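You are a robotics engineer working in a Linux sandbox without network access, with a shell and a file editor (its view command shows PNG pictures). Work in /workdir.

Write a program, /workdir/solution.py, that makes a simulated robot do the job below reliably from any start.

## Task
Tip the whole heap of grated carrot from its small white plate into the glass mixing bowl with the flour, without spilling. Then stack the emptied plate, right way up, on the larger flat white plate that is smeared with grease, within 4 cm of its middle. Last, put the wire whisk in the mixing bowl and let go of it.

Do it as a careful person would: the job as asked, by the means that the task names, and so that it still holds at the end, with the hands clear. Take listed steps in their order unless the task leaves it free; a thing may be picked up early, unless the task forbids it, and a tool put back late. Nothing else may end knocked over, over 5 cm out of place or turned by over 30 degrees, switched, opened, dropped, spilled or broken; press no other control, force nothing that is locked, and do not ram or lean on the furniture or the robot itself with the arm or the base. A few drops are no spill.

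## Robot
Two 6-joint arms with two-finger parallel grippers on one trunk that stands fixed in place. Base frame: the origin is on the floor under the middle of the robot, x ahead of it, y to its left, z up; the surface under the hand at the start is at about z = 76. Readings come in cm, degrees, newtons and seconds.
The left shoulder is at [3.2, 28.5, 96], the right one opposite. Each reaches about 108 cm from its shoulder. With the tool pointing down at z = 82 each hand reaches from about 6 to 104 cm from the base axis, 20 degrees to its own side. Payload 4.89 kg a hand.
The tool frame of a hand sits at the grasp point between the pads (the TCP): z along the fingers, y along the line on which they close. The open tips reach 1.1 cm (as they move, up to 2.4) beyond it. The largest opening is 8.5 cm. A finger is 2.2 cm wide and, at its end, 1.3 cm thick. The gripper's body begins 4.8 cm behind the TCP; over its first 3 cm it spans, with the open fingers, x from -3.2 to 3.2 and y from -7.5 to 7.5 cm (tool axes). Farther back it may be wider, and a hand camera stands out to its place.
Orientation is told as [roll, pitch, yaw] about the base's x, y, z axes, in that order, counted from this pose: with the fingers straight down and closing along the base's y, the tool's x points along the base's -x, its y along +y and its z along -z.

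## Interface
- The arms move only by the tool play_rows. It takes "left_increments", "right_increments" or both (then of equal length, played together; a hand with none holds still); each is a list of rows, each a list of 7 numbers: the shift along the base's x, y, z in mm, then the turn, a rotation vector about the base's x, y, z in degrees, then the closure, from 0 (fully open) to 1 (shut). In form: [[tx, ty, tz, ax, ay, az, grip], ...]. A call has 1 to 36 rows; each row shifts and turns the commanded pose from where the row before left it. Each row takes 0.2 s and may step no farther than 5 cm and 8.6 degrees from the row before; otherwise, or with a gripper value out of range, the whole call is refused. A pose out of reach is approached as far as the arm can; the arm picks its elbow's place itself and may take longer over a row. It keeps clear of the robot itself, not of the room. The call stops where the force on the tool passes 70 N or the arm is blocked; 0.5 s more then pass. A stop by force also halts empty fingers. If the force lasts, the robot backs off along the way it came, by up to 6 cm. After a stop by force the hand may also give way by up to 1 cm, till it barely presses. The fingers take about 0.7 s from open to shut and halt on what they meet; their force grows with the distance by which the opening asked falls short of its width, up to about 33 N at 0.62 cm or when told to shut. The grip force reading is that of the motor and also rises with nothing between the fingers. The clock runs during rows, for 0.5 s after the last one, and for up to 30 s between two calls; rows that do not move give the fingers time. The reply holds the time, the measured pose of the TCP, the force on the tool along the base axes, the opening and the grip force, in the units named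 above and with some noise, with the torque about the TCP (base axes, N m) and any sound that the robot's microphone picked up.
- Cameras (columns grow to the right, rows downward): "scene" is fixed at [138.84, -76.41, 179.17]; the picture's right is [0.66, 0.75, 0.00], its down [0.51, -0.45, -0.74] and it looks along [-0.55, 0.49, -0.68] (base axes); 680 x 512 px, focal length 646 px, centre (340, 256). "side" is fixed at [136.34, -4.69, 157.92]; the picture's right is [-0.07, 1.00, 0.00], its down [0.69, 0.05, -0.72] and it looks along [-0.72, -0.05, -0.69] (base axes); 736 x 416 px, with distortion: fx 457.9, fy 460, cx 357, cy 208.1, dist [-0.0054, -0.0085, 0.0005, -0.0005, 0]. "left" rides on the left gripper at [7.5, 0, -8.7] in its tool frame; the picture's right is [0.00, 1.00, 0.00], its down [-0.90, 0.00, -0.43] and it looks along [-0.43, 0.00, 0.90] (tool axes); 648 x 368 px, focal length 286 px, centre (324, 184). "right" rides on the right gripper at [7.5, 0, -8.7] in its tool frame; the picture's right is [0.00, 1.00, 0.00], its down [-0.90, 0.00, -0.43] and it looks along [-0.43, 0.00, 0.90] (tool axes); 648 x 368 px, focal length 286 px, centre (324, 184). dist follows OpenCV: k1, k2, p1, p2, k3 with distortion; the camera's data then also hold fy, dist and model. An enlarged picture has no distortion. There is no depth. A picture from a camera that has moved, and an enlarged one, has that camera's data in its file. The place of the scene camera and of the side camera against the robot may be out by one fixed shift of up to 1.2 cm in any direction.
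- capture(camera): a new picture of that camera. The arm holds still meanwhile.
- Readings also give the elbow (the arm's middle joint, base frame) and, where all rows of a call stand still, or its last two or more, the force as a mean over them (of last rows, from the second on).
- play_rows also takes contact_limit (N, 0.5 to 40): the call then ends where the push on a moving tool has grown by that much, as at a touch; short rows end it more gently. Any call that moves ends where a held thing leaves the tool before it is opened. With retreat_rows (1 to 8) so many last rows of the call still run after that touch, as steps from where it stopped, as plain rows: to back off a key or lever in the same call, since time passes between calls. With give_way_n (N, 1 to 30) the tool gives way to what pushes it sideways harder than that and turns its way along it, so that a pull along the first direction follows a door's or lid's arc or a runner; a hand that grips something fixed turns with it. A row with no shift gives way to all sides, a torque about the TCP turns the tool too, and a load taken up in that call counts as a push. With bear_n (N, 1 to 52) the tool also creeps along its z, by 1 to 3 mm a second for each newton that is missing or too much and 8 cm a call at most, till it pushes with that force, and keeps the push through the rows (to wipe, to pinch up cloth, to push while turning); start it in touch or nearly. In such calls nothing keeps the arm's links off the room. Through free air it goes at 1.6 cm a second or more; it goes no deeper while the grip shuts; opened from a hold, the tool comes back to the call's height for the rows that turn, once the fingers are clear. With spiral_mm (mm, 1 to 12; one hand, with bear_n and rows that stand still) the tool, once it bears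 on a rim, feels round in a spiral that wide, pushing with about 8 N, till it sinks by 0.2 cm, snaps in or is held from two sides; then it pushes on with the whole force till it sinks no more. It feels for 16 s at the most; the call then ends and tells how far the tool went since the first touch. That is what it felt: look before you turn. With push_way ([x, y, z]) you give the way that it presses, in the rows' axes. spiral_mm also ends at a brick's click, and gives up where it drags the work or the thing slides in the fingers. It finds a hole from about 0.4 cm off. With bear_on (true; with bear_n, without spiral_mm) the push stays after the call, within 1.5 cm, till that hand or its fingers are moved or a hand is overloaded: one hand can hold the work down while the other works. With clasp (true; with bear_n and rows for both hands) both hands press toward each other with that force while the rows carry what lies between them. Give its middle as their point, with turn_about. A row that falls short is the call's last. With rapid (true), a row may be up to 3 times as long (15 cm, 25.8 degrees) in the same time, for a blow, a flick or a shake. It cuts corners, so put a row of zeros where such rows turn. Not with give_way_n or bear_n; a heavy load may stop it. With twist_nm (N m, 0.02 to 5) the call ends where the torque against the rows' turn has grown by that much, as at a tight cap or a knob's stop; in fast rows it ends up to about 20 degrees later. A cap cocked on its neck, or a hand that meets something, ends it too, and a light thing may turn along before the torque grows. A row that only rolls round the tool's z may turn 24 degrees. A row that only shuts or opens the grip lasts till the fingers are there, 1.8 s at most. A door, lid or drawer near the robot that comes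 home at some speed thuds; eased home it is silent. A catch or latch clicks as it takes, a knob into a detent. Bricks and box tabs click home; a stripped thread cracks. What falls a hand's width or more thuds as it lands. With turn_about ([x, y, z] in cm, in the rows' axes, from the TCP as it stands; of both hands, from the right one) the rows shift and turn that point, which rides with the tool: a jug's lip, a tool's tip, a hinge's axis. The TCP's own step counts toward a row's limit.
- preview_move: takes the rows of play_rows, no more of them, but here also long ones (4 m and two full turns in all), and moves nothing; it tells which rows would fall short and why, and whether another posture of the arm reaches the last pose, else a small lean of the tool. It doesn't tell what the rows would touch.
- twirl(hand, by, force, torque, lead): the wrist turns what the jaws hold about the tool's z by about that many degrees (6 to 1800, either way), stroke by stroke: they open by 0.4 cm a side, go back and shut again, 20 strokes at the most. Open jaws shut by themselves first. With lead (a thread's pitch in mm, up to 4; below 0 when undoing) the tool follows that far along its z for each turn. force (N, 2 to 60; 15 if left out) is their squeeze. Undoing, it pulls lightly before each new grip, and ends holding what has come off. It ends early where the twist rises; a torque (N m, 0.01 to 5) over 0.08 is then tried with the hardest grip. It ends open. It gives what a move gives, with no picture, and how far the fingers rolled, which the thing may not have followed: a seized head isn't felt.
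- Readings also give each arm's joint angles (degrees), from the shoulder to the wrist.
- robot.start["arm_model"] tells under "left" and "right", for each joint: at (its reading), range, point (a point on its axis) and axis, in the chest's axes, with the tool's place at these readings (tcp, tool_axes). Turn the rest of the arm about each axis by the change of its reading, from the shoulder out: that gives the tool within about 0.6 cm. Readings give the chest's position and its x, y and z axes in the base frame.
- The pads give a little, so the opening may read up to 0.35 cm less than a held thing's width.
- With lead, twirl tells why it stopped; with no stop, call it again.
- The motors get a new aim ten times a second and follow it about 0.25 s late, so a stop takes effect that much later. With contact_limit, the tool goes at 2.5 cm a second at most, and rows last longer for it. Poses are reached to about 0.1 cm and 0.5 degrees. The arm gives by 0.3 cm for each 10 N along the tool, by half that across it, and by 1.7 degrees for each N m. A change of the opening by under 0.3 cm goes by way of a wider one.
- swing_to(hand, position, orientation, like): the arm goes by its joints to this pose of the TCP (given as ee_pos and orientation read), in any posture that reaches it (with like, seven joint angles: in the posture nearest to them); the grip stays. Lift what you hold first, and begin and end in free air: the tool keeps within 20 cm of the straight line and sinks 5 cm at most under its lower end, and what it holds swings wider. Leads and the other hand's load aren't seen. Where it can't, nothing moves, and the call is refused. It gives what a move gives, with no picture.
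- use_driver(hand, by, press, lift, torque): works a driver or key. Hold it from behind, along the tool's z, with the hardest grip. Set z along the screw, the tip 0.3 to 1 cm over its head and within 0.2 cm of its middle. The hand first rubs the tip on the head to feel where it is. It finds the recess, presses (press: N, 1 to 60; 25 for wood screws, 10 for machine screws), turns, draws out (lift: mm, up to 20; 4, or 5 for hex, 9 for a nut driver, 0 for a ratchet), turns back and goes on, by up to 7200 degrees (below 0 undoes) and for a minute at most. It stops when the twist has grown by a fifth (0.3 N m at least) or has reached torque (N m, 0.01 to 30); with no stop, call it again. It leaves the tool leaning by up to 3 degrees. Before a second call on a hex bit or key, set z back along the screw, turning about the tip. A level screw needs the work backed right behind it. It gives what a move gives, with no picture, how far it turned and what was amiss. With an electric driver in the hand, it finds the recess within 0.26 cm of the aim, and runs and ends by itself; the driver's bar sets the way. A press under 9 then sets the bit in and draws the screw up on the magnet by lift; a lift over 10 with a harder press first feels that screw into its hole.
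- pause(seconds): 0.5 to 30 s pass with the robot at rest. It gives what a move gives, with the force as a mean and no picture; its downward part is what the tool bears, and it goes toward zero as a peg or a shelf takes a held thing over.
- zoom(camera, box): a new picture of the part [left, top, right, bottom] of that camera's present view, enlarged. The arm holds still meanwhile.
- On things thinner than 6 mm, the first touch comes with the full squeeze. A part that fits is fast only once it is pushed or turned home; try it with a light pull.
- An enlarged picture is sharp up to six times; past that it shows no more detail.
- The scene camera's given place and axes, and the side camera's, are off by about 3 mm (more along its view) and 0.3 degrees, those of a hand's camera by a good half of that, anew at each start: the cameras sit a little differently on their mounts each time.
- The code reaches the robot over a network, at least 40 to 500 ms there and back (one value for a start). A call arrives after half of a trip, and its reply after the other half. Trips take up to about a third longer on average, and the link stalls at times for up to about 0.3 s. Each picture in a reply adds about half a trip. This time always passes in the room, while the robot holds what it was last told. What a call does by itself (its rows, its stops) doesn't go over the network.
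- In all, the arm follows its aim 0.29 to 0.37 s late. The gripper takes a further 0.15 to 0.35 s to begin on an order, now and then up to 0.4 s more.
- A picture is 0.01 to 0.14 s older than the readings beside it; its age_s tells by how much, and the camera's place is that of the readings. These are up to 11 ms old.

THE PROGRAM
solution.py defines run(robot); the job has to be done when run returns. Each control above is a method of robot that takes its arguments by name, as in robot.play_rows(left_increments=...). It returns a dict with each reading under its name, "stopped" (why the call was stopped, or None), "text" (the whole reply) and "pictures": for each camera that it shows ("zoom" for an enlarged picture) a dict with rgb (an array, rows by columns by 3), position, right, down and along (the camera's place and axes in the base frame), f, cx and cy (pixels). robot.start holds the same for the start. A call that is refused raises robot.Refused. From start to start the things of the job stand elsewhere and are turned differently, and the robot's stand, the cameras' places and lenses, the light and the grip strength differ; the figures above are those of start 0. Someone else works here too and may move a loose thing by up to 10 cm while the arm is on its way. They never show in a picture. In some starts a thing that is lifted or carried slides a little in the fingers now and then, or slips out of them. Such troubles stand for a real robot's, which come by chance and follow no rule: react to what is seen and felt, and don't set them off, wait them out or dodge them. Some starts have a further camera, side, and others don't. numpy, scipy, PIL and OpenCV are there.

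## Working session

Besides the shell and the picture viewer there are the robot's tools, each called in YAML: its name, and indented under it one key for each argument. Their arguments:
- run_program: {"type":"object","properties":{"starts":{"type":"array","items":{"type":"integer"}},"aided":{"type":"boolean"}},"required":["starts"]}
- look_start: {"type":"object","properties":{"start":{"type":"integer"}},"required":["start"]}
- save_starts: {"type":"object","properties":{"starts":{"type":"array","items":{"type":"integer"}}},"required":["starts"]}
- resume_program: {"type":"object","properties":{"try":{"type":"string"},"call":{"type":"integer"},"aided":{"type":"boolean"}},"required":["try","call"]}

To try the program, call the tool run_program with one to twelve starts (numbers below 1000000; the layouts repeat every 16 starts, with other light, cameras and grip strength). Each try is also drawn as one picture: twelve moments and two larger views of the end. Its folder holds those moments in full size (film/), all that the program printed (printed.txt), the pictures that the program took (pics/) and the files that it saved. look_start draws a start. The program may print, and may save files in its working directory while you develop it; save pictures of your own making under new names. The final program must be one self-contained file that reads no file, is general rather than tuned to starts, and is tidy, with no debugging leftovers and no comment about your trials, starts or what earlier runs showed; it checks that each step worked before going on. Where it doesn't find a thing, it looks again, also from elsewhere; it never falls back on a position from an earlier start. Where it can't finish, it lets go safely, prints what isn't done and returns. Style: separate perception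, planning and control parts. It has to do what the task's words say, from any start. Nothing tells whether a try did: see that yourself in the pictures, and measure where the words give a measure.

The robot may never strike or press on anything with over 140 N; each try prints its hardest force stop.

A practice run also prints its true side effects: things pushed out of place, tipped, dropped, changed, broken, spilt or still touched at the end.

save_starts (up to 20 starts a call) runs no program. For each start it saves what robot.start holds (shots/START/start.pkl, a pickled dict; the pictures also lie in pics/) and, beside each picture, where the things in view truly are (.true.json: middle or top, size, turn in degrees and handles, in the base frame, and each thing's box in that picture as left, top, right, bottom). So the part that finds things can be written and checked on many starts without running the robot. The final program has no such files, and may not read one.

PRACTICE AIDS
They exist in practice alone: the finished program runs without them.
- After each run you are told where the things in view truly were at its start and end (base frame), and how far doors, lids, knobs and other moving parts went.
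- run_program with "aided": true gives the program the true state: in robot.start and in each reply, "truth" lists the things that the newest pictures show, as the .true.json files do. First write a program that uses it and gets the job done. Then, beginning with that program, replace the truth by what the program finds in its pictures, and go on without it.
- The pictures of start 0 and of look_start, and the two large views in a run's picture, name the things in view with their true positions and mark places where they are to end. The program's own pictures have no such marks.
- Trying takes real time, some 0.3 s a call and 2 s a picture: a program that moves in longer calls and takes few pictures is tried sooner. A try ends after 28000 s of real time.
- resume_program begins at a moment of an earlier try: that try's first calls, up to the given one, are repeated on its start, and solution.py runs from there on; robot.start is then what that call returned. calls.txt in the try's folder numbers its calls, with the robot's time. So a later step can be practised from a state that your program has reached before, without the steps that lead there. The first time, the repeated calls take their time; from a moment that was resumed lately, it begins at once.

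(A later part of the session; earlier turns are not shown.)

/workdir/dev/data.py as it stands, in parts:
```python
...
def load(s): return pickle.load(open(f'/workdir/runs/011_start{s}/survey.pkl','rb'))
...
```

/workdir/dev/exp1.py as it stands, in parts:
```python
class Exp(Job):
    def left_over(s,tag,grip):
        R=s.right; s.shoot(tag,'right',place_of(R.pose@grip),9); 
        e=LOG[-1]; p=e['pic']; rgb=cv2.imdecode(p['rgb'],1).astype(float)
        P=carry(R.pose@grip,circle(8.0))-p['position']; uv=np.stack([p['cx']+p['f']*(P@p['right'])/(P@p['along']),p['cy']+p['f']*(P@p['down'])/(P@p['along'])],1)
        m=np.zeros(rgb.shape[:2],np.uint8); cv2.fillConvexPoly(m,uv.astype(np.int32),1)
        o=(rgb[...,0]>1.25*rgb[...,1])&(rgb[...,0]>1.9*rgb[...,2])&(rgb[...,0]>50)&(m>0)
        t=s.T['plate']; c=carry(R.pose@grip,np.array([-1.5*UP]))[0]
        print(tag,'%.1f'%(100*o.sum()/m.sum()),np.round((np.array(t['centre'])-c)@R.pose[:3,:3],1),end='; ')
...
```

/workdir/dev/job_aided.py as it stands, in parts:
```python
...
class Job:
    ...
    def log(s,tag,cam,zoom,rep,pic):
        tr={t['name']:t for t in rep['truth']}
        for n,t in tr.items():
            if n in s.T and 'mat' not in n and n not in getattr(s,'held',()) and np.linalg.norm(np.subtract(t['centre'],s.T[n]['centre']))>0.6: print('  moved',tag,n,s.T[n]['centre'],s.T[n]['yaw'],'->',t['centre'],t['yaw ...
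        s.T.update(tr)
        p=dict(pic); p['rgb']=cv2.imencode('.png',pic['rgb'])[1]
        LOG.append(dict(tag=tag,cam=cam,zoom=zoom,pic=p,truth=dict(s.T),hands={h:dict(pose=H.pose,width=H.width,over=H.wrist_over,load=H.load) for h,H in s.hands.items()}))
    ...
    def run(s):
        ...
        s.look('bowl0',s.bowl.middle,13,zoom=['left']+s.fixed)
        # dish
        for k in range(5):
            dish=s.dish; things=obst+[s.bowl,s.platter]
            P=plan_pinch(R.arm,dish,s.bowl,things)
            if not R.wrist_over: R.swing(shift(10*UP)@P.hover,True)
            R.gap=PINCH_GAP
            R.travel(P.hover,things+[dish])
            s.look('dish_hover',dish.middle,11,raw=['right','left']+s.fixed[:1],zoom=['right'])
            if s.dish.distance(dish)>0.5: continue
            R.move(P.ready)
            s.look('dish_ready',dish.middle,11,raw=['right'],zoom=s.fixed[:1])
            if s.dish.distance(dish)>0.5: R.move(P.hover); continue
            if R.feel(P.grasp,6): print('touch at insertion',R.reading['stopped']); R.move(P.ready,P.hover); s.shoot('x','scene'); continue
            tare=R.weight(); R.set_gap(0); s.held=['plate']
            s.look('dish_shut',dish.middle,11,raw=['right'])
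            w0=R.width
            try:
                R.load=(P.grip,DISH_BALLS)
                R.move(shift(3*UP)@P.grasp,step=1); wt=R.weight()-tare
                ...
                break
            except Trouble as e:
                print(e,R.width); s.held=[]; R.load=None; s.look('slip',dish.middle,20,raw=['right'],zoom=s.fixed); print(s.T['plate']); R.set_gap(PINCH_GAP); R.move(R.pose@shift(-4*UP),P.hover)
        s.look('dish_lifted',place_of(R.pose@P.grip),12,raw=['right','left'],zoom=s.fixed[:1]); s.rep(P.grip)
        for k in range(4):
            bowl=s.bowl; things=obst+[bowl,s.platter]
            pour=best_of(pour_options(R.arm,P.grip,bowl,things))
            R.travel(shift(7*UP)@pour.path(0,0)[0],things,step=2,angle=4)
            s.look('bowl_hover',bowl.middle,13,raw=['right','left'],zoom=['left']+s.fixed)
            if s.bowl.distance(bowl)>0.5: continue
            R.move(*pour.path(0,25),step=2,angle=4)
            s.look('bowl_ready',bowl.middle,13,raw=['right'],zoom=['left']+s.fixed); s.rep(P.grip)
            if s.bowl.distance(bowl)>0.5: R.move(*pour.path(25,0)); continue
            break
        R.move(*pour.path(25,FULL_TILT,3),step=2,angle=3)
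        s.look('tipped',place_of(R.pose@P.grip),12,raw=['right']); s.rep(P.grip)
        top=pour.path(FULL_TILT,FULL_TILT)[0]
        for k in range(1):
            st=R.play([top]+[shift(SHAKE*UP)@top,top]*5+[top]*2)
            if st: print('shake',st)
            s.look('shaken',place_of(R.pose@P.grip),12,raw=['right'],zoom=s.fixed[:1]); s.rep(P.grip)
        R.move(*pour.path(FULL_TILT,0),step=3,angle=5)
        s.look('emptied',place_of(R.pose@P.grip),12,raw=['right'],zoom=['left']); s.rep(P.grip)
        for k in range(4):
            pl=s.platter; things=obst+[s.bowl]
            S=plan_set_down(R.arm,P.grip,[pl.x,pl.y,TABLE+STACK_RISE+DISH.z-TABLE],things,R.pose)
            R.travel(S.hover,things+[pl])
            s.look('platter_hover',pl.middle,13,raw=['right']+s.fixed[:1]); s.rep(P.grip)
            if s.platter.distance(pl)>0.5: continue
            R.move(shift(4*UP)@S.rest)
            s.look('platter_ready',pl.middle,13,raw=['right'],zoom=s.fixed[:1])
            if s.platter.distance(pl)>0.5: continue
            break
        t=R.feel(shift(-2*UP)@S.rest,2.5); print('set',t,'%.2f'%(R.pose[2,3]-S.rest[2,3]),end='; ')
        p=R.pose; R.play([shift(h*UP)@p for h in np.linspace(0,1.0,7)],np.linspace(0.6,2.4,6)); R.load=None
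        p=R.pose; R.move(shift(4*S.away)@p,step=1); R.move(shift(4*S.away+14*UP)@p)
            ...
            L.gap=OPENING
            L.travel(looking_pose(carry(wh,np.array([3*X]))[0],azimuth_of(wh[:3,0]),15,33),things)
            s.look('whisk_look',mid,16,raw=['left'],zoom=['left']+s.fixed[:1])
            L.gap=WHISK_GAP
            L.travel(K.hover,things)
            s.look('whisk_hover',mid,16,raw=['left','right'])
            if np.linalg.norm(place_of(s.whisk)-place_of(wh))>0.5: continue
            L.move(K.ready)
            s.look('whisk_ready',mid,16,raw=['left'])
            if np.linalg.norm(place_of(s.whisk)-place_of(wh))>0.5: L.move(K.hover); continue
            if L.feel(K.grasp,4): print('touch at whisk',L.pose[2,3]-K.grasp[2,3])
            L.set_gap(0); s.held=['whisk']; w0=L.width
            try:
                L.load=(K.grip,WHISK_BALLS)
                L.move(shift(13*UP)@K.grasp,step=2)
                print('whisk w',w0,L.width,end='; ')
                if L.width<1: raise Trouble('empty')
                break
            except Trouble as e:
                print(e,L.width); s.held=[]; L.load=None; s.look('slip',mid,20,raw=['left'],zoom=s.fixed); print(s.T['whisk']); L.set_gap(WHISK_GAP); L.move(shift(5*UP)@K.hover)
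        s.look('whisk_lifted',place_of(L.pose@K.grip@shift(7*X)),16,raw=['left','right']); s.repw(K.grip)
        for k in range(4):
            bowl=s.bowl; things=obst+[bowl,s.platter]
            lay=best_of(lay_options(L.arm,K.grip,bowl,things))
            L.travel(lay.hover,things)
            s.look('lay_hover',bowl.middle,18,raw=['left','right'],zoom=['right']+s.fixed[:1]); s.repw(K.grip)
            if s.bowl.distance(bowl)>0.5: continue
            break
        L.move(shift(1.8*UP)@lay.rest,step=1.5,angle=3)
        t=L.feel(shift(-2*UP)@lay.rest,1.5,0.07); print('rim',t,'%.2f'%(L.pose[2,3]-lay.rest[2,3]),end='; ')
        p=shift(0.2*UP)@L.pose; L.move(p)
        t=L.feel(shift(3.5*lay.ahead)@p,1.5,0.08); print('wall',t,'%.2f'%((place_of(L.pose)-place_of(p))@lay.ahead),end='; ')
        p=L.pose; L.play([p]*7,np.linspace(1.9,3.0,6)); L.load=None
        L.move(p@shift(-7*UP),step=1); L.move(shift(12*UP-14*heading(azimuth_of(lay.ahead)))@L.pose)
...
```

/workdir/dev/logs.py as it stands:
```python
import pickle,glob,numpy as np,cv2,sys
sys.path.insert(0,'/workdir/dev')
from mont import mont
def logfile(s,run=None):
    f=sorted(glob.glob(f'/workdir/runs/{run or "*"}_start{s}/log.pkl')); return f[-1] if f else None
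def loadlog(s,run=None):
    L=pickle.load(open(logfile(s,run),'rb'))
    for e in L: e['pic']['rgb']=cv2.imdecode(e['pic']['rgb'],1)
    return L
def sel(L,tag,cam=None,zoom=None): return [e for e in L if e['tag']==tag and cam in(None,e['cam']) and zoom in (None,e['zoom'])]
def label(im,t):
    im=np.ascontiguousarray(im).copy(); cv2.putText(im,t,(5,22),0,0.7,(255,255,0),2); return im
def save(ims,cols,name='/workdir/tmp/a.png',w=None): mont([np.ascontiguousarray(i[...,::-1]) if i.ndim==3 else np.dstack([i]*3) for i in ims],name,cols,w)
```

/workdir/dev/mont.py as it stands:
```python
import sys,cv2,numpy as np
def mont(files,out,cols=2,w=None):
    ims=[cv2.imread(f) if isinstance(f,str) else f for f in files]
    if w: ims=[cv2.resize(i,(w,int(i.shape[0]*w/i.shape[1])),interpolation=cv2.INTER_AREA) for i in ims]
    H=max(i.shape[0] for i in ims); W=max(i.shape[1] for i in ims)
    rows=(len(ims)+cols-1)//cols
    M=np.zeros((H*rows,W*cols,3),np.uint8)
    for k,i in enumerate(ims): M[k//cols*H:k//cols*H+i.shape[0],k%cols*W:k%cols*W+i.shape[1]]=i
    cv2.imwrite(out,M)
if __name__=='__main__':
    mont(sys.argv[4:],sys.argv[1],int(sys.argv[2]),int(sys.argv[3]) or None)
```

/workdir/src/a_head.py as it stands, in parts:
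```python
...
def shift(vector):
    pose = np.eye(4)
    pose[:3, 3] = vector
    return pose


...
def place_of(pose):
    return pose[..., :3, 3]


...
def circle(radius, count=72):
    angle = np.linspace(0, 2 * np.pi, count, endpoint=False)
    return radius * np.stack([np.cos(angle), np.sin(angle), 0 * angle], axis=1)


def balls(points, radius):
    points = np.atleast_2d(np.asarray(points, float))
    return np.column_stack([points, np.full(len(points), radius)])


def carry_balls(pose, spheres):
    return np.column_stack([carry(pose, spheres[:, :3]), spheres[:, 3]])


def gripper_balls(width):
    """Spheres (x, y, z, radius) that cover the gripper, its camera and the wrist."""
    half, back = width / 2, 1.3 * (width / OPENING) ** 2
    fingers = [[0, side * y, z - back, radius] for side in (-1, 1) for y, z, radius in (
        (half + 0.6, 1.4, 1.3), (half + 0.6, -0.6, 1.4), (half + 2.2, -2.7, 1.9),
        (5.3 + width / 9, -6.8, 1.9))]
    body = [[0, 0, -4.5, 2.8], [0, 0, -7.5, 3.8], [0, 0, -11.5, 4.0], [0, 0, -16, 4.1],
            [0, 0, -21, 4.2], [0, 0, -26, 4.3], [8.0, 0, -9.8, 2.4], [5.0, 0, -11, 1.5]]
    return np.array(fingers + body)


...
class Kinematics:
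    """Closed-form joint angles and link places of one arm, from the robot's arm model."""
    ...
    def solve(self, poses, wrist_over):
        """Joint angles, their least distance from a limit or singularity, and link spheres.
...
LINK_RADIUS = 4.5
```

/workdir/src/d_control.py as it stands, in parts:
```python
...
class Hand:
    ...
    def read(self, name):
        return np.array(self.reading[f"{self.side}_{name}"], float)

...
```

```bash
cd /workdir; cat > src/b_see.py <<'E'


# ======================================================================================
# Perception: outlines of known size, found where the edges of several pictures agree
# ======================================================================================

BALL_SKIN = np.array([way for way in product((-1, 0, 1), repeat=3) if any(way)], float)
BALL_SKIN /= np.linalg.norm(BALL_SKIN, axis=1, keepdims=True)


def camera_pose(picture):
    pose = shift(picture["position"])
    pose[:3, :3] = np.column_stack([picture["right"], picture["down"], picture["along"]])
    return pose


def edge_field(image, blur, reach):
    """Edges as complex numbers: twice their normal's angle, and strength against their surround."""
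    image = cv2.GaussianBlur(image, (0, 0), blur)
    u = cv2.Sobel(image, cv2.CV_32F, 1, 0, scale=1 / 8)
    v = cv2.Sobel(image, cv2.CV_32F, 0, 1, scale=1 / 8)
    mean = np.full((1, 3), 1 / 3, np.float32)
    uu, vv, uv = (cv2.transform(part, mean) for part in (u * u, v * v, u * v))
    energy = uu + vv
    return (uu - vv + 2j * uv) / (0.5 * energy + cv2.GaussianBlur(energy, (0, 0), reach) + 0.008 ** 2)


@dataclass(frozen=True)
class Grid:
    """A square raster on a level plane: columns go along x, rows along y."""
    x: float
    y: float
    size: int
    cell: float

    @staticmethod
    def around(point, reach, cell):
        half = int(np.ceil(reach / cell))
        return Grid(point[0] - half * cell, point[1] - half * cell, 2 * half + 1, cell)

    def places(self):
        steps = self.cell * np.arange(self.size)
        return np.meshgrid(self.x + steps, self.y + steps)

    def distances(self, point):
        x, y = self.places()
        return np.hypot(x - point[0], y - point[1])


class View:
    """One picture with its camera, less the parts that the given clouds of points hide."""

    def __init__(self, picture, blockers=()):
        pose = camera_pose(picture)
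        lens = np.array([[picture["f"], 0, picture["cx"] - 0.5],
                         [0, picture["f"], picture["cy"] - 0.5], [0, 0, 1]])
        self.eye, self.matrix = place_of(pose), lens @ pose[:3, :3].T
        self.rgb = picture["rgb"]
        self.log = np.log(self.rgb.astype(np.float32) + 12)
        self.clear = np.ones(self.rgb.shape[:2], np.uint8)
        for cloud in blockers:
            pixels, depth = self.project(cloud)
            if (depth > 1).mean() > 0.7:
                outline = cv2.convexHull(np.clip(pixels[depth > 1], -3e4, 3e4).astype(np.int32))
                cv2.fillConvexPoly(self.clear, outline, 0)

    def project(self, points):
        ray = (points - self.eye) @ self.matrix.T
        return ray[..., :2] / np.maximum(ray[..., 2:], 1e-3), ray[..., 2]

    def plan(self, image, grid, height):
        """The image as seen from above on a level plane, and where that plane is in sight."""
        corner = np.array([grid.x, grid.y, height]) - self.eye
        warp = self.matrix @ np.column_stack([grid.cell * X, grid.cell * Y, corner])
        size, flags = (grid.size, grid.size), cv2.WARP_INVERSE_MAP
        steps = np.arange(grid.size)
        ahead = warp[2, 0] * steps + warp[2, 1] * steps[:, None] + warp[2, 2] > 1
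        sight = cv2.warpPerspective(self.clear, warp, size, flags=flags | cv2.INTER_NEAREST) * ahead
        return (cv2.warpPerspective(image, warp, size, flags=flags | cv2.INTER_LINEAR,
                                    borderMode=cv2.BORDER_REPLICATE), sight.astype(np.float32))
E
cat > dev/env.py <<'E'
import time
for _f in ('a_head','b_see','c_plan'): exec(open(f'/workdir/src/{_f}.py').read())
exec(open('/workdir/dev/logs.py').read())
np.set_printoptions(precision=2,suppress=True,linewidth=200)
ST=pickle.load(open('/workdir/shots/0/start.pkl','rb')); KIN={h:Kinematics(ST,h) for h in('left','right')}
def clouds(e,load=True):
    out=[]
    for h,H in e['hands'].items():
        links=KIN[h].solve(H['pose'][None],H['over'])[2][0]
        for b in np.vstack([balls(links,LINK_RADIUS+1),carry_balls(H['pose'],gripper_balls(H['width']))]): out.append(b[:3]+b[3]*BALL_SKIN)
        if H['load'] is not None and load:
            B=carry_balls(H['pose']@H['load'][0],H['load'][1]); out.append((B[:,None,:3]+B[:,None,3:]*BALL_SKIN).reshape(-1,3))
    return out
def view(e,load=True): return View(e['pic'],clouds(e,load))
NAMES={'dish':'plate','bowl':'glass mixing bowl','platter':'used side plate'}
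def true(e,n): return np.array(e['truth'][NAMES.get(n,n)]['centre'])
ALL=range(14)
E
cat > /tmp/x.py <<'E'
exec(open('/workdir/dev/env.py').read())
L=loadlog(3); ims=[]
for tag,cam in (('scan','left'),('dish_ready','right'),('bowl_hover','right'),('bowl_ready','scene'),('whisk_ready','left'),('lay_hover','right')):
    e=sel(L,tag,cam)[0]; t=time.time(); v=view(e); dt=time.time()-t
    im=v.rgb.copy(); im[v.clear==0]=im[v.clear==0]//2+np.array([0,0,100],np.uint8); ims.append(cv2.resize(im,(648,368)))
print(dt); save(ims,3,w=520)
# signatures
zs=np.arange(76,86.6,0.25); rs=np.arange(3,11.01,0.1); out=[]
for n,tags in (('bowl',('scan','bowl0')),('dish',('scan','dish_hover')),('platter',('scan','platter_hover'))):
    acc=np.zeros((len(zs),len(rs))); cnt=0
    for s in ALL:
        L=loadlog(s)
        for e in L:
            if e['tag'] not in tags or e['cam'] not in('left','right'): continue
            c=true(L[-1] if n!='dish' else L[0],n); v=view(e); g=Grid.around(c,11.5,0.1); x,y=g.places(); d=g.distances(c); a=np.exp(-2j*np.arctan2(y-c[1],x-c[0]))
            if v.plan(v.log,g,78)[1][d<10].mean()<0.8: continue
            for i,z in enumerate(zs):
                im,ok=v.plan(v.log,g,z); F=(edge_field(im,1.0,8)*a).real*ok; k=np.round((d-3)/0.1).astype(int); m=(k>=0)&(k<len(rs))
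                acc[i]+=np.bincount(k[m],F[m],len(rs))/np.bincount(k[m],None,len(rs))
            cnt+=1
    acc/=cnt; from scipy.ndimage import maximum_filter
    pk=np.argwhere((acc==maximum_filter(acc,(5,5)))&(acc>0.08)); print(n,cnt,sorted([(round(float(acc[i,j]),2),float(zs[i]),round(float(rs[j]),1)) for i,j in pk],reverse=True)[:8])
    out.append(cv2.applyColorMap(cv2.resize(np.clip(acc[::-1]/acc.max()*255,0,255).astype(np.uint8),None,fx=6,fy=15,interpolation=0),cv2.COLORMAP_VIRIDIS)[...,::-1])
save(out,3,'/workdir/tmp/b.png')
E
time python3 /tmp/x.py
```

```text
0.007573366165161133
bowl 69 [(0.3, 77.25, 7.2), (0.27, 78.0, 6.6), (0.22, 82.5, 8.3), (0.22, 82.0, 8.0), (0.22, 79.5, 4.8), (0.2, 80.75, 8.7), (0.2, 80.0, 8.5), (0.19, 85.0, 10.0)]
dish 108 [(0.62, 78.75, 8.4), (0.34, 77.0, 4.6), (0.29, 77.75, 3.8), (0.23, 78.5, 3.0), (0.16, 76.0, 6.6), (0.1, 76.25, 10.9), (0.08, 81.25, 6.0)]
platter 13 [(0.83, 78.0, 9.9), (0.28, 76.5, 9.6), (0.22, 83.5, 3.0), (0.21, 80.0, 7.6), (0.19, 81.0, 6.4), (0.19, 80.75, 6.7), (0.19, 80.5, 7.0), (0.19, 80.25, 7.3)]
real	0m58.683s
user	0m55.599s
sys	0m0.647s
```

View /workdir/tmp/a.png

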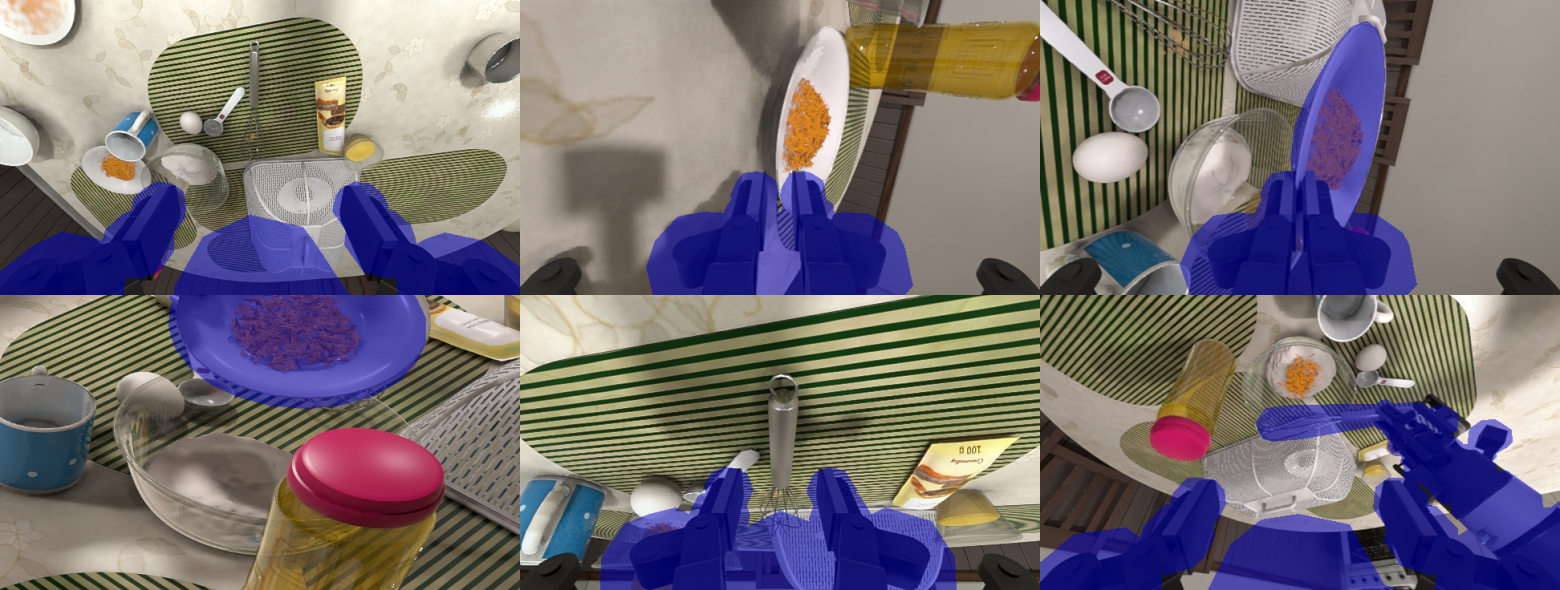

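View /workdir/tmp/b.png

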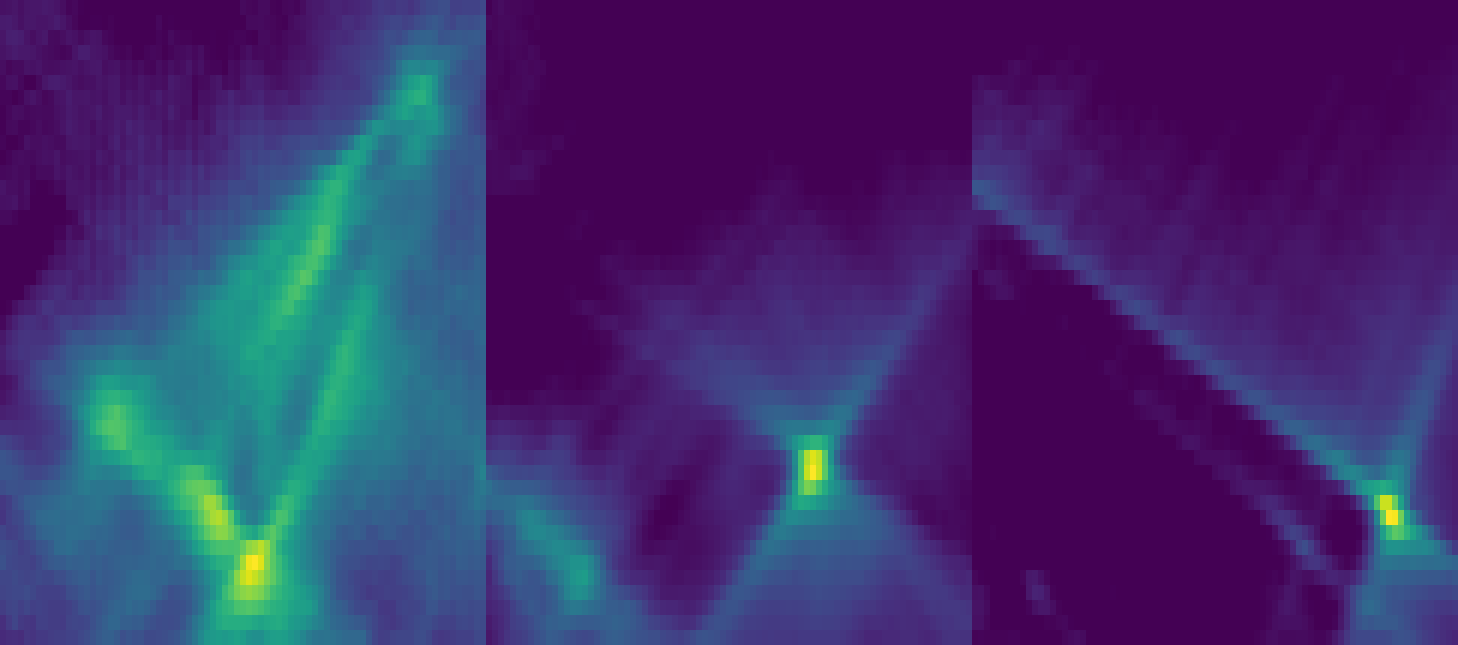

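```bash
cd /workdir; sed -i 's/body = \[\[0, 0, -4.5, 2.8\], \[0, 0, -7.5, 3.8\]/body = [[0, 0, -6.0, 2.6], [0, 0, -8.0, 3.6]/' src/a_head.py; cat > /tmp/x.py <<'E'
exec(open('/workdir/dev/env.py').read())
def level_edges(views,g,z):
    E=0;W=0
    for v in views:
        im,ok=v.plan(v.log,g,z); E=E+edge_field(im,0.8,0.8/g.cell)*ok; W=W+ok
    return E,W
def conv(im,k): return cv2.filter2D(np.ascontiguousarray(im,np.float32),-1,k.astype(np.float32),borderType=cv2.BORDER_CONSTANT)
def ringmap(E,W,g,r,w=0.2,prior=0.5):
    k=Grid.around((0,0),r+4*w,g.cell); x,y=k.places(); b=np.exp(-.5*((np.hypot(x,y)-r)/w)**2); b/=b.sum(); a=2*np.arctan2(y,x)
    return (conv(E.real,b*np.cos(a))+conv(E.imag,b*np.sin(a)))/(conv(W,b)+prior)
def pale(views,g,z,r):
    A=0;W=0
    for v in views:
        L=cv2.GaussianBlur(v.log,(0,0),1.0); lum=L.mean(2); ch=np.dstack([L[...,0]-L[...,1],L[...,2]-L[...,1]])
        im,ok=v.plan(v.log,g,z); lum=im.mean(2); m=cv2.GaussianBlur(lum,(0,0),0.5/g.cell); rough=np.sqrt(cv2.GaussianBlur((lum-m)**2,(0,0),0.4/g.cell))
        A=A+ok*(rough<0.09); W=W+ok
    d=(Grid.around((0,0),r,g.cell).distances((0,0))<r)*1.0; d/=d.sum()
    return conv(A,d)/(conv(W,d)+0.1)
def two(S,g,c,lim=None):
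    d=g.distances(c); near=np.where(d<1.5,S,-9); far=np.where((d>2.5)&(d<(lim or 999)),S,-9); x,y=g.places()
    if not lim: far=np.where((x<110)&(x>30)&(y>-55)&(y<45),far,-9)
    i,j=near.argmax(),far.argmax(); return near.flat[i],far.flat[j],x.flat[i]-c[0],y.flat[i]-c[1]
R=[(85,10,0.2),(77.25,7.2,0.35),(82.3,8.25,0.25),(80.5,8.6,0.25),(78,6.6,0.3)]
combos={'rim':(1,0,0,0,0),'flour':(0,1,0,0,0),'r+f':(1,1,0,0,0),'2r+f':(2,1,0,0,0),'all':(1.5,1,.5,.5,.5)}
sets={'scan':lambda L:[e for e in L if e['tag'] in('start','scan') and e['cam'] in('left','right')],
 'bowl0 L':lambda L:sel(L,'bowl0','left'),'hover R':lambda L:sel(L,'bowl_hover','right'),'hover S':lambda L:sel(L,'bowl_hover','scene'),'hover side':lambda L:sel(L,'bowl_hover','side'),'ready S':lambda L:sel(L,'bowl_ready','scene'),'ready side':lambda L:sel(L,'bowl_ready','side'),'bowl1':lambda L:sel(L,'bowl1','right',True),'lay':lambda L:sel(L,'lay_hover','right',True)}
res={}
for s in ALL:
    L=loadlog(s); c=true(L[0],'bowl')
    for n,f in sets.items():
        V=[view(e) for e in f(L)]
        if not V: continue
        g=Grid.around((70,-5),62,0.2) if n=='scan' else Grid.around(c,23,0.2)
        M=[ringmap(*level_edges(V,g,z),g,r,w) for z,r,w in R]
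        for k,wt in combos.items():
            S=sum(a*m for a,m in zip(wt,M))/sum(wt); res.setdefault((n,k),[]).append(two(S,g,c,None if n=='scan' else 12))
for k,v in res.items():
    v=np.array(v); print('%-10s %-6s'%k,'true %.2f (min %.2f) false %.2f (max %.2f) margin min %.2f  n<0:%d'%(v[:,0].mean(),v[:,0].min(),v[:,1].mean(),v[:,1].max(),(v[:,0]-v[:,1]).min(),(v[:,0]<v[:,1]).sum()),'err',v[:,2:].mean(0),v[:,2:].std(0))
E
time python3 /tmp/x.py
```

```text
scan       rim    true 0.25 (min 0.17) false 0.21 (max 0.25) margin min -0.06  n<0:2 err [ 0.09 -0.04] [0.24 0.26]
scan       flour  true 0.29 (min 0.25) false 0.26 (max 0.31) margin min -0.02  n<0:4 err [ 0.04 -0.3 ] [0.19 0.19]
scan       r+f    true 0.26 (min 0.21) false 0.16 (max 0.19) margin min 0.03  n<0:0 err [ 0.06 -0.1 ] [0.24 0.2 ]
scan       2r+f   true 0.26 (min 0.20) false 0.17 (max 0.21) margin min 0.00  n<0:0 err [ 0.06 -0.11] [0.24 0.23]
scan       all    true 0.24 (min 0.18) false 0.16 (max 0.17) margin min 0.02  n<0:0 err [ 0.07 -0.11] [0.22 0.19]
bowl0 L    rim    true 0.15 (min 0.12) false 0.21 (max 0.23) margin min -0.10  n<0:14 err [ 0.11 -0.13] [0.39 0.32]
bowl0 L    flour  true 0.23 (min 0.22) false 0.20 (max 0.22) margin min 0.00  n<0:0 err [ 0.03 -0.93] [0.45 0.38]
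bowl0 L    r+f    true 0.17 (min 0.16) false 0.12 (max 0.13) margin min 0.05  n<0:0 err [-0.39 -0.47] [0.21 0.42]
bowl0 L    2r+f   true 0.16 (min 0.14) false 0.14 (max 0.15) margin min -0.00  n<0:1 err [-0.1  -0.17] [0.26 0.47]
bowl0 L    all    true 0.18 (min 0.16) false 0.12 (max 0.13) margin min 0.04  n<0:0 err [-0.01 -0.07] [0.16 0.29]
hover R    rim    true 0.21 (min 0.18) false 0.14 (max 0.16) margin min 0.04  n<0:0 err [0.2  0.04] [0.15 0.11]
hover R    flour  true 0.21 (min 0.18) false 0.19 (max 0.23) margin min -0.04  n<0:3 err [ 0.11 -0.67] [0.21 0.26]
hover R    r+f    true 0.19 (min 0.16) false 0.09 (max 0.12) margin min 0.08  n<0:0 err [ 0.13 -0.06] [0.19 0.14]
hover R    2r+f   true 0.20 (min 0.17) false 0.10 (max 0.12) margin min 0.08  n<0:0 err [ 0.16 -0.03] [0.17 0.13]
hover R    all    true 0.17 (min 0.15) false 0.09 (max 0.10) margin min 0.07  n<0:0 err [ 0.11 -0.04] [0.18 0.13]
hover S    rim    true 0.15 (min 0.06) false 0.17 (max 0.25) margin min -0.12  n<0:8 err [ 0.21 -0.27] [0.63 0.69]
hover S    flour  true 0.20 (min 0.12) false 0.15 (max 0.20) margin min -0.05  n<0:3 err [-0.31 -0.36] [0.41 0.58]
hover S    r+f    true 0.16 (min 0.08) false 0.12 (max 0.15) margin min -0.03  n<0:1 err [ 0.  -0.2] [0.59 0.56]
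hover S    2r+f   true 0.16 (min 0.07) false 0.12 (max 0.16) margin min -0.04  n<0:2 err [ 0.04 -0.2 ] [0.57 0.58]
hover S    all    true 0.14 (min 0.05) false 0.11 (max 0.15) margin min -0.06  n<0:3 err [ 0.04 -0.36] [0.66 0.42]
hover side rim    true 0.16 (min 0.06) false 0.20 (max 0.31) margin min -0.16  n<0:10 err [ 0.37 -0.11] [0.4  0.87]
hover side flour  true 0.20 (min 0.11) false 0.17 (max 0.19) margin min -0.06  n<0:6 err [-0.01 -0.37] [0.64 0.62]
hover side r+f    true 0.17 (min 0.10) false 0.12 (max 0.16) margin min -0.00  n<0:1 err [ 0.01 -0.4 ] [0.68 0.65]
hover side 2r+f   true 0.16 (min 0.09) false 0.14 (max 0.19) margin min -0.06  n<0:3 err [ 0.11 -0.4 ] [0.64 0.68]
hover side all    true 0.15 (min 0.09) false 0.11 (max 0.14) margin min -0.02  n<0:1 err [-0.01 -0.33] [0.69 0.63]
ready S    rim    true 0.17 (min 0.07) false 0.18 (max 0.21) margin min -0.09  n<0:7 err [ 0.17 -0.37] [0.61 0.74]
ready S    flour  true 0.18 (min 0.10) false 0.17 (max 0.24) margin min -0.07  n<0:5 err [-0.03 -0.26] [0.55 0.5 ]
ready S    r+f    true 0.16 (min 0.07) false 0.12 (max 0.15) margin min -0.03  n<0:2 err [-0.12 -0.28] [0.7  0.53]
ready S    2r+f   true 0.16 (min 0.07) false 0.14 (max 0.16) margin min -0.04  n<0:4 err [-0.02 -0.35] [0.73 0.57]
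ready S    all    true 0.14 (min 0.06) false 0.12 (max 0.14) margin min -0.05  n<0:3 err [ 0.09 -0.46] [0.79 0.35]
bowl1      rim    true 0.16 (min 0.14) false 0.17 (max 0.18) margin min -0.03  n<0:8 err [ 0.05 -0.23] [0.27 0.42]
bowl1      flour  true 0.24 (min 0.21) false 0.13 (max 0.15) margin min 0.08  n<0:0 err [-0.22 -0.55] [0.2  0.21]
bowl1      r+f    true 0.19 (min 0.18) false 0.14 (max 0.15) margin min 0.03  n<0:0 err [-0.11 -0.34] [0.26 0.23]
bowl1      2r+f   true 0.18 (min 0.17) false 0.15 (max 0.16) margin min 0.01  n<0:0 err [-0.08 -0.29] [0.28 0.26]
bowl1      all    true 0.17 (min 0.16) false 0.12 (max 0.13) margin min 0.03  n<0:0 err [-0.09 -0.31] [0.27 0.24]
lay        rim    true 0.20 (min 0.18) false 0.20 (max 0.22) margin min -0.03  n<0:9 err [-0.31 -0.58] [0.26 0.53]
lay        flour  true 0.23 (min 0.20) false 0.14 (max 0.16) margin min 0.05  n<0:0 err [-0.11 -0.34] [0.28 0.23]
lay        r+f    true 0.21 (min 0.18) false 0.15 (max 0.17) margin min 0.01  n<0:0 err [-0.28 -0.54] [0.18 0.25]
lay        2r+f   true 0.20 (min 0.18) false 0.16 (max 0.18) margin min -0.00  n<0:1 err [-0.25 -0.57] [0.18 0.41]
lay        all    true 0.19 (min 0.17) false 0.14 (max 0.15) margin min 0.02  n<0:0 err [-0.55 -0.52] [0.21 0.39]
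ready side rim    true 0.16 (min 0.05) false 0.17 (max 0.19) margin min -0.13  n<0:4 err [ 0.27 -0.35] [0.49 0.88]
ready side flour  true 0.19 (min 0.14) false 0.17 (max 0.21) margin min -0.03  n<0:4 err [ 0.24 -0.55] [0.56 0.43]
ready side r+f    true 0.17 (min 0.11) false 0.13 (max 0.17) margin min -0.01  n<0:2 err [ 0.22 -0.45] [0.55 0.7 ]
ready side 2r+f   true 0.16 (min 0.09) false 0.14 (max 0.17) margin min -0.03  n<0:2 err [ 0.33 -0.56] [0.37 0.72]
ready side all    true 0.14 (min 0.07) false 0.12 (max 0.16) margin min -0.03  n<0:1 err [ 0.24 -0.47] [0.54 0.71]
real	0m28.869s
user	0m29.549s
sys	0m1.497s
```

```bash
cd /workdir; cat > /tmp/x.py <<'E'
exec(open('/workdir/dev/env.py').read())
K=24
def kernels(cell,sn,st):
    x,y=Grid.around((0,0),2.5*st,cell).places(); out=[]
    for a in np.arange(K)*np.pi/K:
        n=x*np.cos(a)+y*np.sin(a); t=-x*np.sin(a)+y*np.cos(a); g=np.exp(-.5*(n/sn)**2-.5*(t/st)**2)
        o=g*n; e=g*((n/sn)**2-1); e-=g*e.sum()/g.sum()
        out.append(((o/np.abs(o).sum()).astype(np.float32),(e/np.abs(e).sum()).astype(np.float32)))
    return out
def lines(views,g,z,ker,floor,even,reach):
    Q=np.zeros((K,g.size,g.size),np.float32); W=0
    for v in views:
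        im,ok=v.plan(v.log.mean(2),g,z); ok=cv2.erode(ok,np.ones((5,5))); W=W+ok
        for k,(o,e) in enumerate(ker):
            R=np.abs(cv2.filter2D(im,-1,o)) if not even else cv2.magnitude(cv2.filter2D(im,-1,o),cv2.filter2D(im,-1,e))
            N=cv2.GaussianBlur(R,(0,0),reach/g.cell)
            Q[k]+=ok*(R-N)/(R+N+floor)
    return Q,W
def ringmap(Q,W,g,r,prior=0.5):
    A=0;B=0
    for k in range(2*K):
        M=np.float32([[1,0,-r/g.cell*np.cos(k*np.pi/K)],[0,1,-r/g.cell*np.sin(k*np.pi/K)]])
        A=A+cv2.warpAffine(Q[k%K],M,W.shape); B=B+cv2.warpAffine(W,M,W.shape)
    return A/(B+prior*2*K)
def two(S,g,c,lim=None):
    d=g.distances(c); near=np.where(d<1.5,S,-9); far=np.where((d>2.5)&(d<(lim or 999)),S,-9); x,y=g.places()
    if not lim: far=np.where((x<110)&(x>30)&(y>-55)&(y<45),far,-9)
    i,j=near.argmax(),far.argmax(); return near.flat[i],far.flat[j],x.flat[i]-c[0],y.flat[i]-c[1]
sets={'scan':lambda L:[e for e in L if e['tag'] in('start','scan') and e['cam'] in('left','right')],
 'bowl0 L':lambda L:sel(L,'bowl0','left'),'hover R':lambda L:sel(L,'bowl_hover','right'),'ready S':lambda L:sel(L,'bowl_ready','scene'),'bowl1':lambda L:sel(L,'bowl1','right',True)}
res={}
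cell=0.15
P={'a':(0.15,1.0,0.006,0,0.8),'b':(0.15,1.0,0.006,1,0.8),'c':(0.15,1.5,0.004,1,0.8),'d':(0.15,1.0,0.015,1,0.8),'e':(0.1,0.8,0.006,1,0.8),'f':(0.15,1.0,0.006,1,1.5)}
for s in range(0,14,2):
    L=loadlog(s); c=true(L[0],'bowl')
    for n,f in sets.items():
        V=[view(e) for e in f(L)]
        if not V: continue
        g=Grid.around(c,23,cell)
        for k,(sn,st,fl,ev,reach) in P.items():
            Q,W=lines(V,g,84.9,kernels(cell,sn,st),fl,ev,reach); S=cv2.GaussianBlur(ringmap(Q,W,g,9.95),(0,0),1); res.setdefault((n,k),[]).append(two(S,g,c,12))
for k,v in res.items():
    v=np.array(v); print('%-10s %-3s'%k,'true %.3f (min %.3f) false %.3f (max %.3f) ratio min %.2f'%(v[:,0].mean(),v[:,0].min(),v[:,1].mean(),v[:,1].max(),(v[:,0]/v[:,1]).min()),'err',v[:,2:].mean(0),v[:,2:].std(0))
E
time python3 /tmp/x.py
```

```text
scan       a   true 0.051 (min 0.001) false -0.034 (max -0.023) ratio min -3.25 err [0.11 0.04] [0.22 0.24]
scan       b   true 0.085 (min 0.033) false -0.011 (max -0.003) ratio min -23.63 err [0.13 0.  ] [0.2  0.21]
scan       c   true 0.090 (min 0.036) false -0.004 (max 0.005) ratio min -58.04 err [0.09 0.02] [0.19 0.22]
scan       d   true 0.082 (min 0.038) false -0.000 (max 0.006) ratio min -154.43 err [0.13 0.  ] [0.2  0.21]
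scan       e   true 0.073 (min 0.027) false -0.020 (max -0.010) ratio min -5.99 err [0.13 0.  ] [0.17 0.21]
scan       f   true 0.131 (min 0.070) false -0.016 (max -0.003) ratio min -40.28 err [ 0.11 -0.02] [0.22 0.19]
bowl0 L    a   true 0.026 (min -0.001) false 0.032 (max 0.046) ratio min -0.05 err [0.13 0.06] [0.41 0.33]
bowl0 L    b   true 0.058 (min 0.036) false 0.040 (max 0.049) ratio min 0.96 err [ 0.19 -0.02] [0.25 0.3 ]
bowl0 L    c   true 0.063 (min 0.046) false 0.048 (max 0.058) ratio min 1.00 err [0.06 0.06] [0.37 0.37]
bowl0 L    d   true 0.058 (min 0.037) false 0.039 (max 0.046) ratio min 0.96 err [ 0.19 -0.02] [0.25 0.3 ]
bowl0 L    e   true 0.068 (min 0.053) false 0.032 (max 0.039) ratio min 1.73 err [0.15 0.04] [0.21 0.24]
bowl0 L    f   true 0.100 (min 0.077) false 0.050 (max 0.062) ratio min 1.49 err [ 0.19 -0.02] [0.25 0.3 ]
hover R    a   true 0.082 (min 0.047) false 0.049 (max 0.064) ratio min 0.83 err [ 0.36 -0.02] [0.24 0.2 ]
hover R    b   true 0.108 (min 0.075) false 0.048 (max 0.060) ratio min 1.49 err [ 0.39 -0.04] [0.19 0.13]
hover R    c   true 0.106 (min 0.073) false 0.057 (max 0.068) ratio min 1.33 err [ 0.39 -0.04] [0.19 0.13]
hover R    d   true 0.103 (min 0.072) false 0.048 (max 0.058) ratio min 1.54 err [ 0.39 -0.04] [0.19 0.13]
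hover R    e   true 0.112 (min 0.081) false 0.040 (max 0.044) ratio min 1.86 err [0.19 0.  ] [0.24 0.16]
hover R    f   true 0.137 (min 0.109) false 0.064 (max 0.081) ratio min 1.74 err [ 0.36 -0.04] [0.19 0.13]
ready S    a   true 0.031 (min 0.012) false 0.052 (max 0.073) ratio min 0.17 err [ 0.48 -0.4 ] [0.49 0.3 ]
ready S    b   true 0.060 (min 0.030) false 0.060 (max 0.072) ratio min 0.42 err [ 0.5  -0.32] [0.47 0.29]
ready S    c   true 0.066 (min 0.038) false 0.063 (max 0.078) ratio min 0.49 err [ 0.43 -0.3 ] [0.49 0.26]
ready S    d   true 0.059 (min 0.031) false 0.059 (max 0.072) ratio min 0.43 err [ 0.5  -0.32] [0.47 0.29]
ready S    e   true 0.048 (min 0.018) false 0.048 (max 0.062) ratio min 0.28 err [ 0.35 -0.25] [0.71 0.27]
ready S    f   true 0.086 (min 0.055) false 0.088 (max 0.112) ratio min 0.49 err [ 0.48 -0.3 ] [0.47 0.26]
bowl1      a   true 0.024 (min 0.007) false 0.035 (max 0.060) ratio min 0.19 err [ 0.1 -0.1] [0.24 0.25]
bowl1      b   true 0.065 (min 0.039) false 0.060 (max 0.070) ratio min 0.59 err [ 0.05 -0.1 ] [0.22 0.25]
bowl1      c   true 0.073 (min 0.044) false 0.059 (max 0.068) ratio min 0.79 err [ 0.05 -0.02] [0.22 0.27]
bowl1      d   true 0.063 (min 0.038) false 0.060 (max 0.068) ratio min 0.59 err [ 0.05 -0.1 ] [0.22 0.25]
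bowl1      e   true 0.075 (min 0.056) false 0.051 (max 0.058) ratio min 0.97 err [ 0.1  -0.05] [0.21 0.21]
bowl1      f   true 0.091 (min 0.056) false 0.083 (max 0.092) ratio min 0.61 err [-0.02 -0.17] [0.29 0.18]
real	2m18.416s
user	2m17.781s
sys	0m0.212s
```

```bash
cd /workdir; cat >> src/b_see.py <<'E'


class Lines:
    """For each place of a level plane and each direction: how much a line stands out there.

    The filters are long and thin, so a faint outline shows even where stripes cross it.
    """

    def __init__(self, views, grid, height, directions=24, length=7.0, surround=1.5):
        self.grid, self.directions = grid, directions
        size = fft.next_fast_len(grid.size + 16)
        u, v = np.meshgrid(*[2 * np.pi * fft.fftfreq(size).astype(np.float32)] * 2)
        box = (2 * int(1.2 * surround / grid.cell) + 1,) * 2
        self.strength = np.zeros((directions, grid.size, grid.size), np.float32)
        self.sight = np.zeros((grid.size, grid.size), np.float32)
        filters = []
        for angle in np.arange(directions, dtype=np.float32) * np.float32(np.pi / directions):
            across = u * np.cos(angle) + v * np.sin(angle)
            along = v * np.cos(angle) - u * np.sin(angle)
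            filters.append(np.maximum(across, 0) ** 1.5 * np.exp(-0.5 * (across ** 2 + (length * along) ** 2)))
        for view in views:
            image, sight = view.plan(view.grey, grid, height)
            if sight.sum() < 100:
                continue
            sight = cv2.erode(sight, np.ones((5, 5)))
            spectrum = fft.fft2(np.pad(image, (0, size - grid.size), mode="edge"))
            for plane, band in zip(self.strength, filters):
                energy = np.abs(fft.ifft2(spectrum * band))[:grid.size, :grid.size]
                usual = cv2.blur(cv2.blur(energy, box), box)
                excess = (energy - usual) / (energy + usual + FAINTEST_LINE)
                plane += sight * (excess - (sight * excess).sum() / (sight.sum() + 1))
            self.sight += sight

    def along(self, offsets, normals, doubt=0.5):
        """The mean strength along an outline, for each place of its origin."""
        total, sight = np.zeros((2, *self.sight.shape), np.float32)
        for (x, y), normal in zip(offsets[:, :2] / self.grid.cell, normals):
            plane = self.strength[round(normal / 180 * self.directions) % self.directions]
            back = np.float32([[1, 0, -x], [0, 1, -y]])
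            total += cv2.warpAffine(plane, back, total.shape)
            sight += cv2.warpAffine(self.sight, back, total.shape)
        return total / (sight + doubt * len(offsets))

    def ring(self, radius):
        count = 2 * self.directions
        return self.along(circle(radius, count), np.arange(count) * 360 / count)
E
python3 - <<'E'
s=open('/workdir/src/b_see.py').read()
s=s.replace("        self.clear = np.ones","        self.grey = self.log.mean(axis=2)\n        self.clear = np.ones")
s=s.replace("BALL_SKIN = np","FAINTEST_LINE = 0.002       # in the logarithm of brightness\nBALL_SKIN = np",1)
open('/workdir/src/b_see.py','w').write(s)
E
cat >> dev/env.py <<'E'
def two(S,g,c,lim=None):
    d=g.distances(c); near=np.where(d<1.5,S,-9); far=np.where((d>2.5)&(d<(lim or 999)),S,-9); x,y=g.places()
    if not lim: far=np.where((x<110)&(x>30)&(y>-55)&(y<45),far,-9)
    i,j=near.argmax(),far.argmax(); return near.flat[i],far.flat[j],x.flat[i]-c[0],y.flat[i]-c[1]
def report(res):
    for k,v in res.items():
        v=np.array(v); print('%-11s %-6s'%k,'true %.3f (min %.3f) false %.3f (max %.3f) ratio min %.2f'%(v[:,0].mean(),v[:,0].min(),v[:,1].mean(),v[:,1].max(),(v[:,0]/v[:,1]).min()),'err',v[:,2:].mean(0),v[:,2:].std(0))
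scanviews=lambda L:[e for e in L if e['tag'] in('start','scan') and e['cam'] in('left','right')]
E
cat > /tmp/x.py <<'E'
exec(open('/workdir/dev/env.py').read())
sets={'scan':scanviews,'bowl0 L':lambda L:sel(L,'bowl0','left'),'hover R':lambda L:sel(L,'bowl_hover','right'),'ready S':lambda L:sel(L,'bowl_ready','scene'),'bowl1':lambda L:sel(L,'bowl1','right',True)}
res={}
for s in range(0,14,2):
    L=loadlog(s); c=true(L[0],'bowl')
    for n,f in sets.items():
        V=[view(e) for e in f(L)]
        if not V: continue
        for k,(cell,ln,fl) in {'a':(.1,7,.002),'b':(.1,10,.001),'c':(.14,7,.002),'d':(.07,10,.001)}.items():
            FAINTEST_LINE=fl; g=Grid.around(c,23,cell)
            S=cv2.GaussianBlur(Lines(V,g,84.9,24,ln).ring(9.95),(0,0),.1/cell); res.setdefault((n,k),[]).append(two(S,g,c,12))
            if k=='a':
                g2=Grid.around(c,23,0.25); F=cv2.GaussianBlur(Lines(V,g2,77.25,12,3,2.0).ring(7.2),(0,0),1.0); res.setdefault((n,'flour'),[]).append(two(F,g2,c,12))
                F=cv2.resize(F,S.shape); res.setdefault((n,'sum'),[]).append(two(S+F,g,c,12))
report(res)
E
time python3 /tmp/x.py
```

```text
scan        a      true 0.211 (min 0.145) false 0.089 (max 0.098) ratio min 1.70 err [0.11 0.  ] [0.12 0.2 ]
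scan        flour  true 0.267 (min 0.245) false 0.092 (max 0.106) ratio min 2.30 err [-0.14 -0.11] [0.12 0.23]
scan        sum    true 0.463 (min 0.390) false 0.130 (max 0.145) ratio min 2.96 err [ 0.04 -0.03] [0.1  0.18]
scan        b      true 0.248 (min 0.175) false 0.098 (max 0.110) ratio min 1.85 err [0.1 0. ] [0.13 0.2 ]
scan        c      true 0.228 (min 0.157) false 0.091 (max 0.101) ratio min 1.89 err [ 0.08 -0.02] [0.15 0.22]
scan        d      true 0.225 (min 0.154) false 0.093 (max 0.103) ratio min 1.72 err [0.12 0.02] [0.11 0.22]
bowl0 L     a      true 0.220 (min 0.194) false 0.140 (max 0.154) ratio min 1.43 err [ 0.14 -0.03] [0.18 0.29]
bowl0 L     flour  true 0.220 (min 0.207) false 0.134 (max 0.166) ratio min 1.34 err [-0.46  0.07] [0.16 0.22]
bowl0 L     sum    true 0.399 (min 0.366) false 0.180 (max 0.202) ratio min 2.01 err [-0.07  0.07] [0.17 0.3 ]
bowl0 L     b      true 0.240 (min 0.214) false 0.146 (max 0.157) ratio min 1.48 err [ 0.1  -0.04] [0.16 0.32]
bowl0 L     c      true 0.193 (min 0.176) false 0.126 (max 0.134) ratio min 1.45 err [0.06 0.14] [0.32 0.2 ]
bowl0 L     d      true 0.262 (min 0.229) false 0.154 (max 0.173) ratio min 1.48 err [0.09 0.02] [0.18 0.31]
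hover R     a      true 0.244 (min 0.229) false 0.115 (max 0.124) ratio min 1.86 err [ 0.26 -0.01] [0.18 0.06]
hover R     flour  true 0.204 (min 0.169) false 0.114 (max 0.130) ratio min 1.30 err [-0.11 -0.21] [0.12 0.16]
hover R     sum    true 0.422 (min 0.394) false 0.147 (max 0.178) ratio min 2.24 err [ 0.2  -0.06] [0.2 0.1]
hover R     b      true 0.254 (min 0.239) false 0.132 (max 0.147) ratio min 1.69 err [ 0.26 -0.06] [0.18 0.1 ]
hover R     c      true 0.215 (min 0.201) false 0.124 (max 0.134) ratio min 1.52 err [ 0.34 -0.04] [0.2 0.1]
hover R     d      true 0.269 (min 0.252) false 0.120 (max 0.132) ratio min 2.03 err [0.22 0.  ] [0.23 0.11]
ready S     a      true 0.177 (min 0.141) false 0.137 (max 0.155) ratio min 0.91 err [ 0.35 -0.25] [0.58 0.24]
ready S     flour  true 0.208 (min 0.163) false 0.128 (max 0.164) ratio min 1.11 err [-0.08 -0.25] [0.66 0.29]
ready S     sum    true 0.367 (min 0.261) false 0.203 (max 0.241) ratio min 1.08 err [ 0.22 -0.25] [0.57 0.29]
ready S     b      true 0.201 (min 0.168) false 0.145 (max 0.170) ratio min 1.01 err [ 0.4 -0.3] [0.59 0.24]
ready S     c      true 0.178 (min 0.131) false 0.134 (max 0.149) ratio min 0.94 err [ 0.28 -0.26] [0.67 0.31]
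ready S     d      true 0.213 (min 0.163) false 0.147 (max 0.166) ratio min 0.98 err [ 0.36 -0.2 ] [0.62 0.27]
bowl1       a      true 0.213 (min 0.186) false 0.163 (max 0.178) ratio min 1.04 err [ 0.05 -0.13] [0.28 0.19]
bowl1       flour  true 0.233 (min 0.195) false 0.121 (max 0.138) ratio min 1.42 err [-0.33 -0.42] [0.24 0.19]
bowl1       sum    true 0.422 (min 0.388) false 0.191 (max 0.217) ratio min 1.88 err [-0.13 -0.22] [0.26 0.13]
bowl1       b      true 0.247 (min 0.210) false 0.166 (max 0.183) ratio min 1.15 err [ 0.02 -0.12] [0.25 0.21]
bowl1       c      true 0.199 (min 0.162) false 0.159 (max 0.176) ratio min 0.92 err [-0.05 -0.19] [0.25 0.21]
bowl1       d      true 0.251 (min 0.218) false 0.171 (max 0.184) ratio min 1.21 err [-0.02 -0.09] [0.24 0.17]
real	0m54.826s
user	1m0.011s
sys	0m2.860s
```

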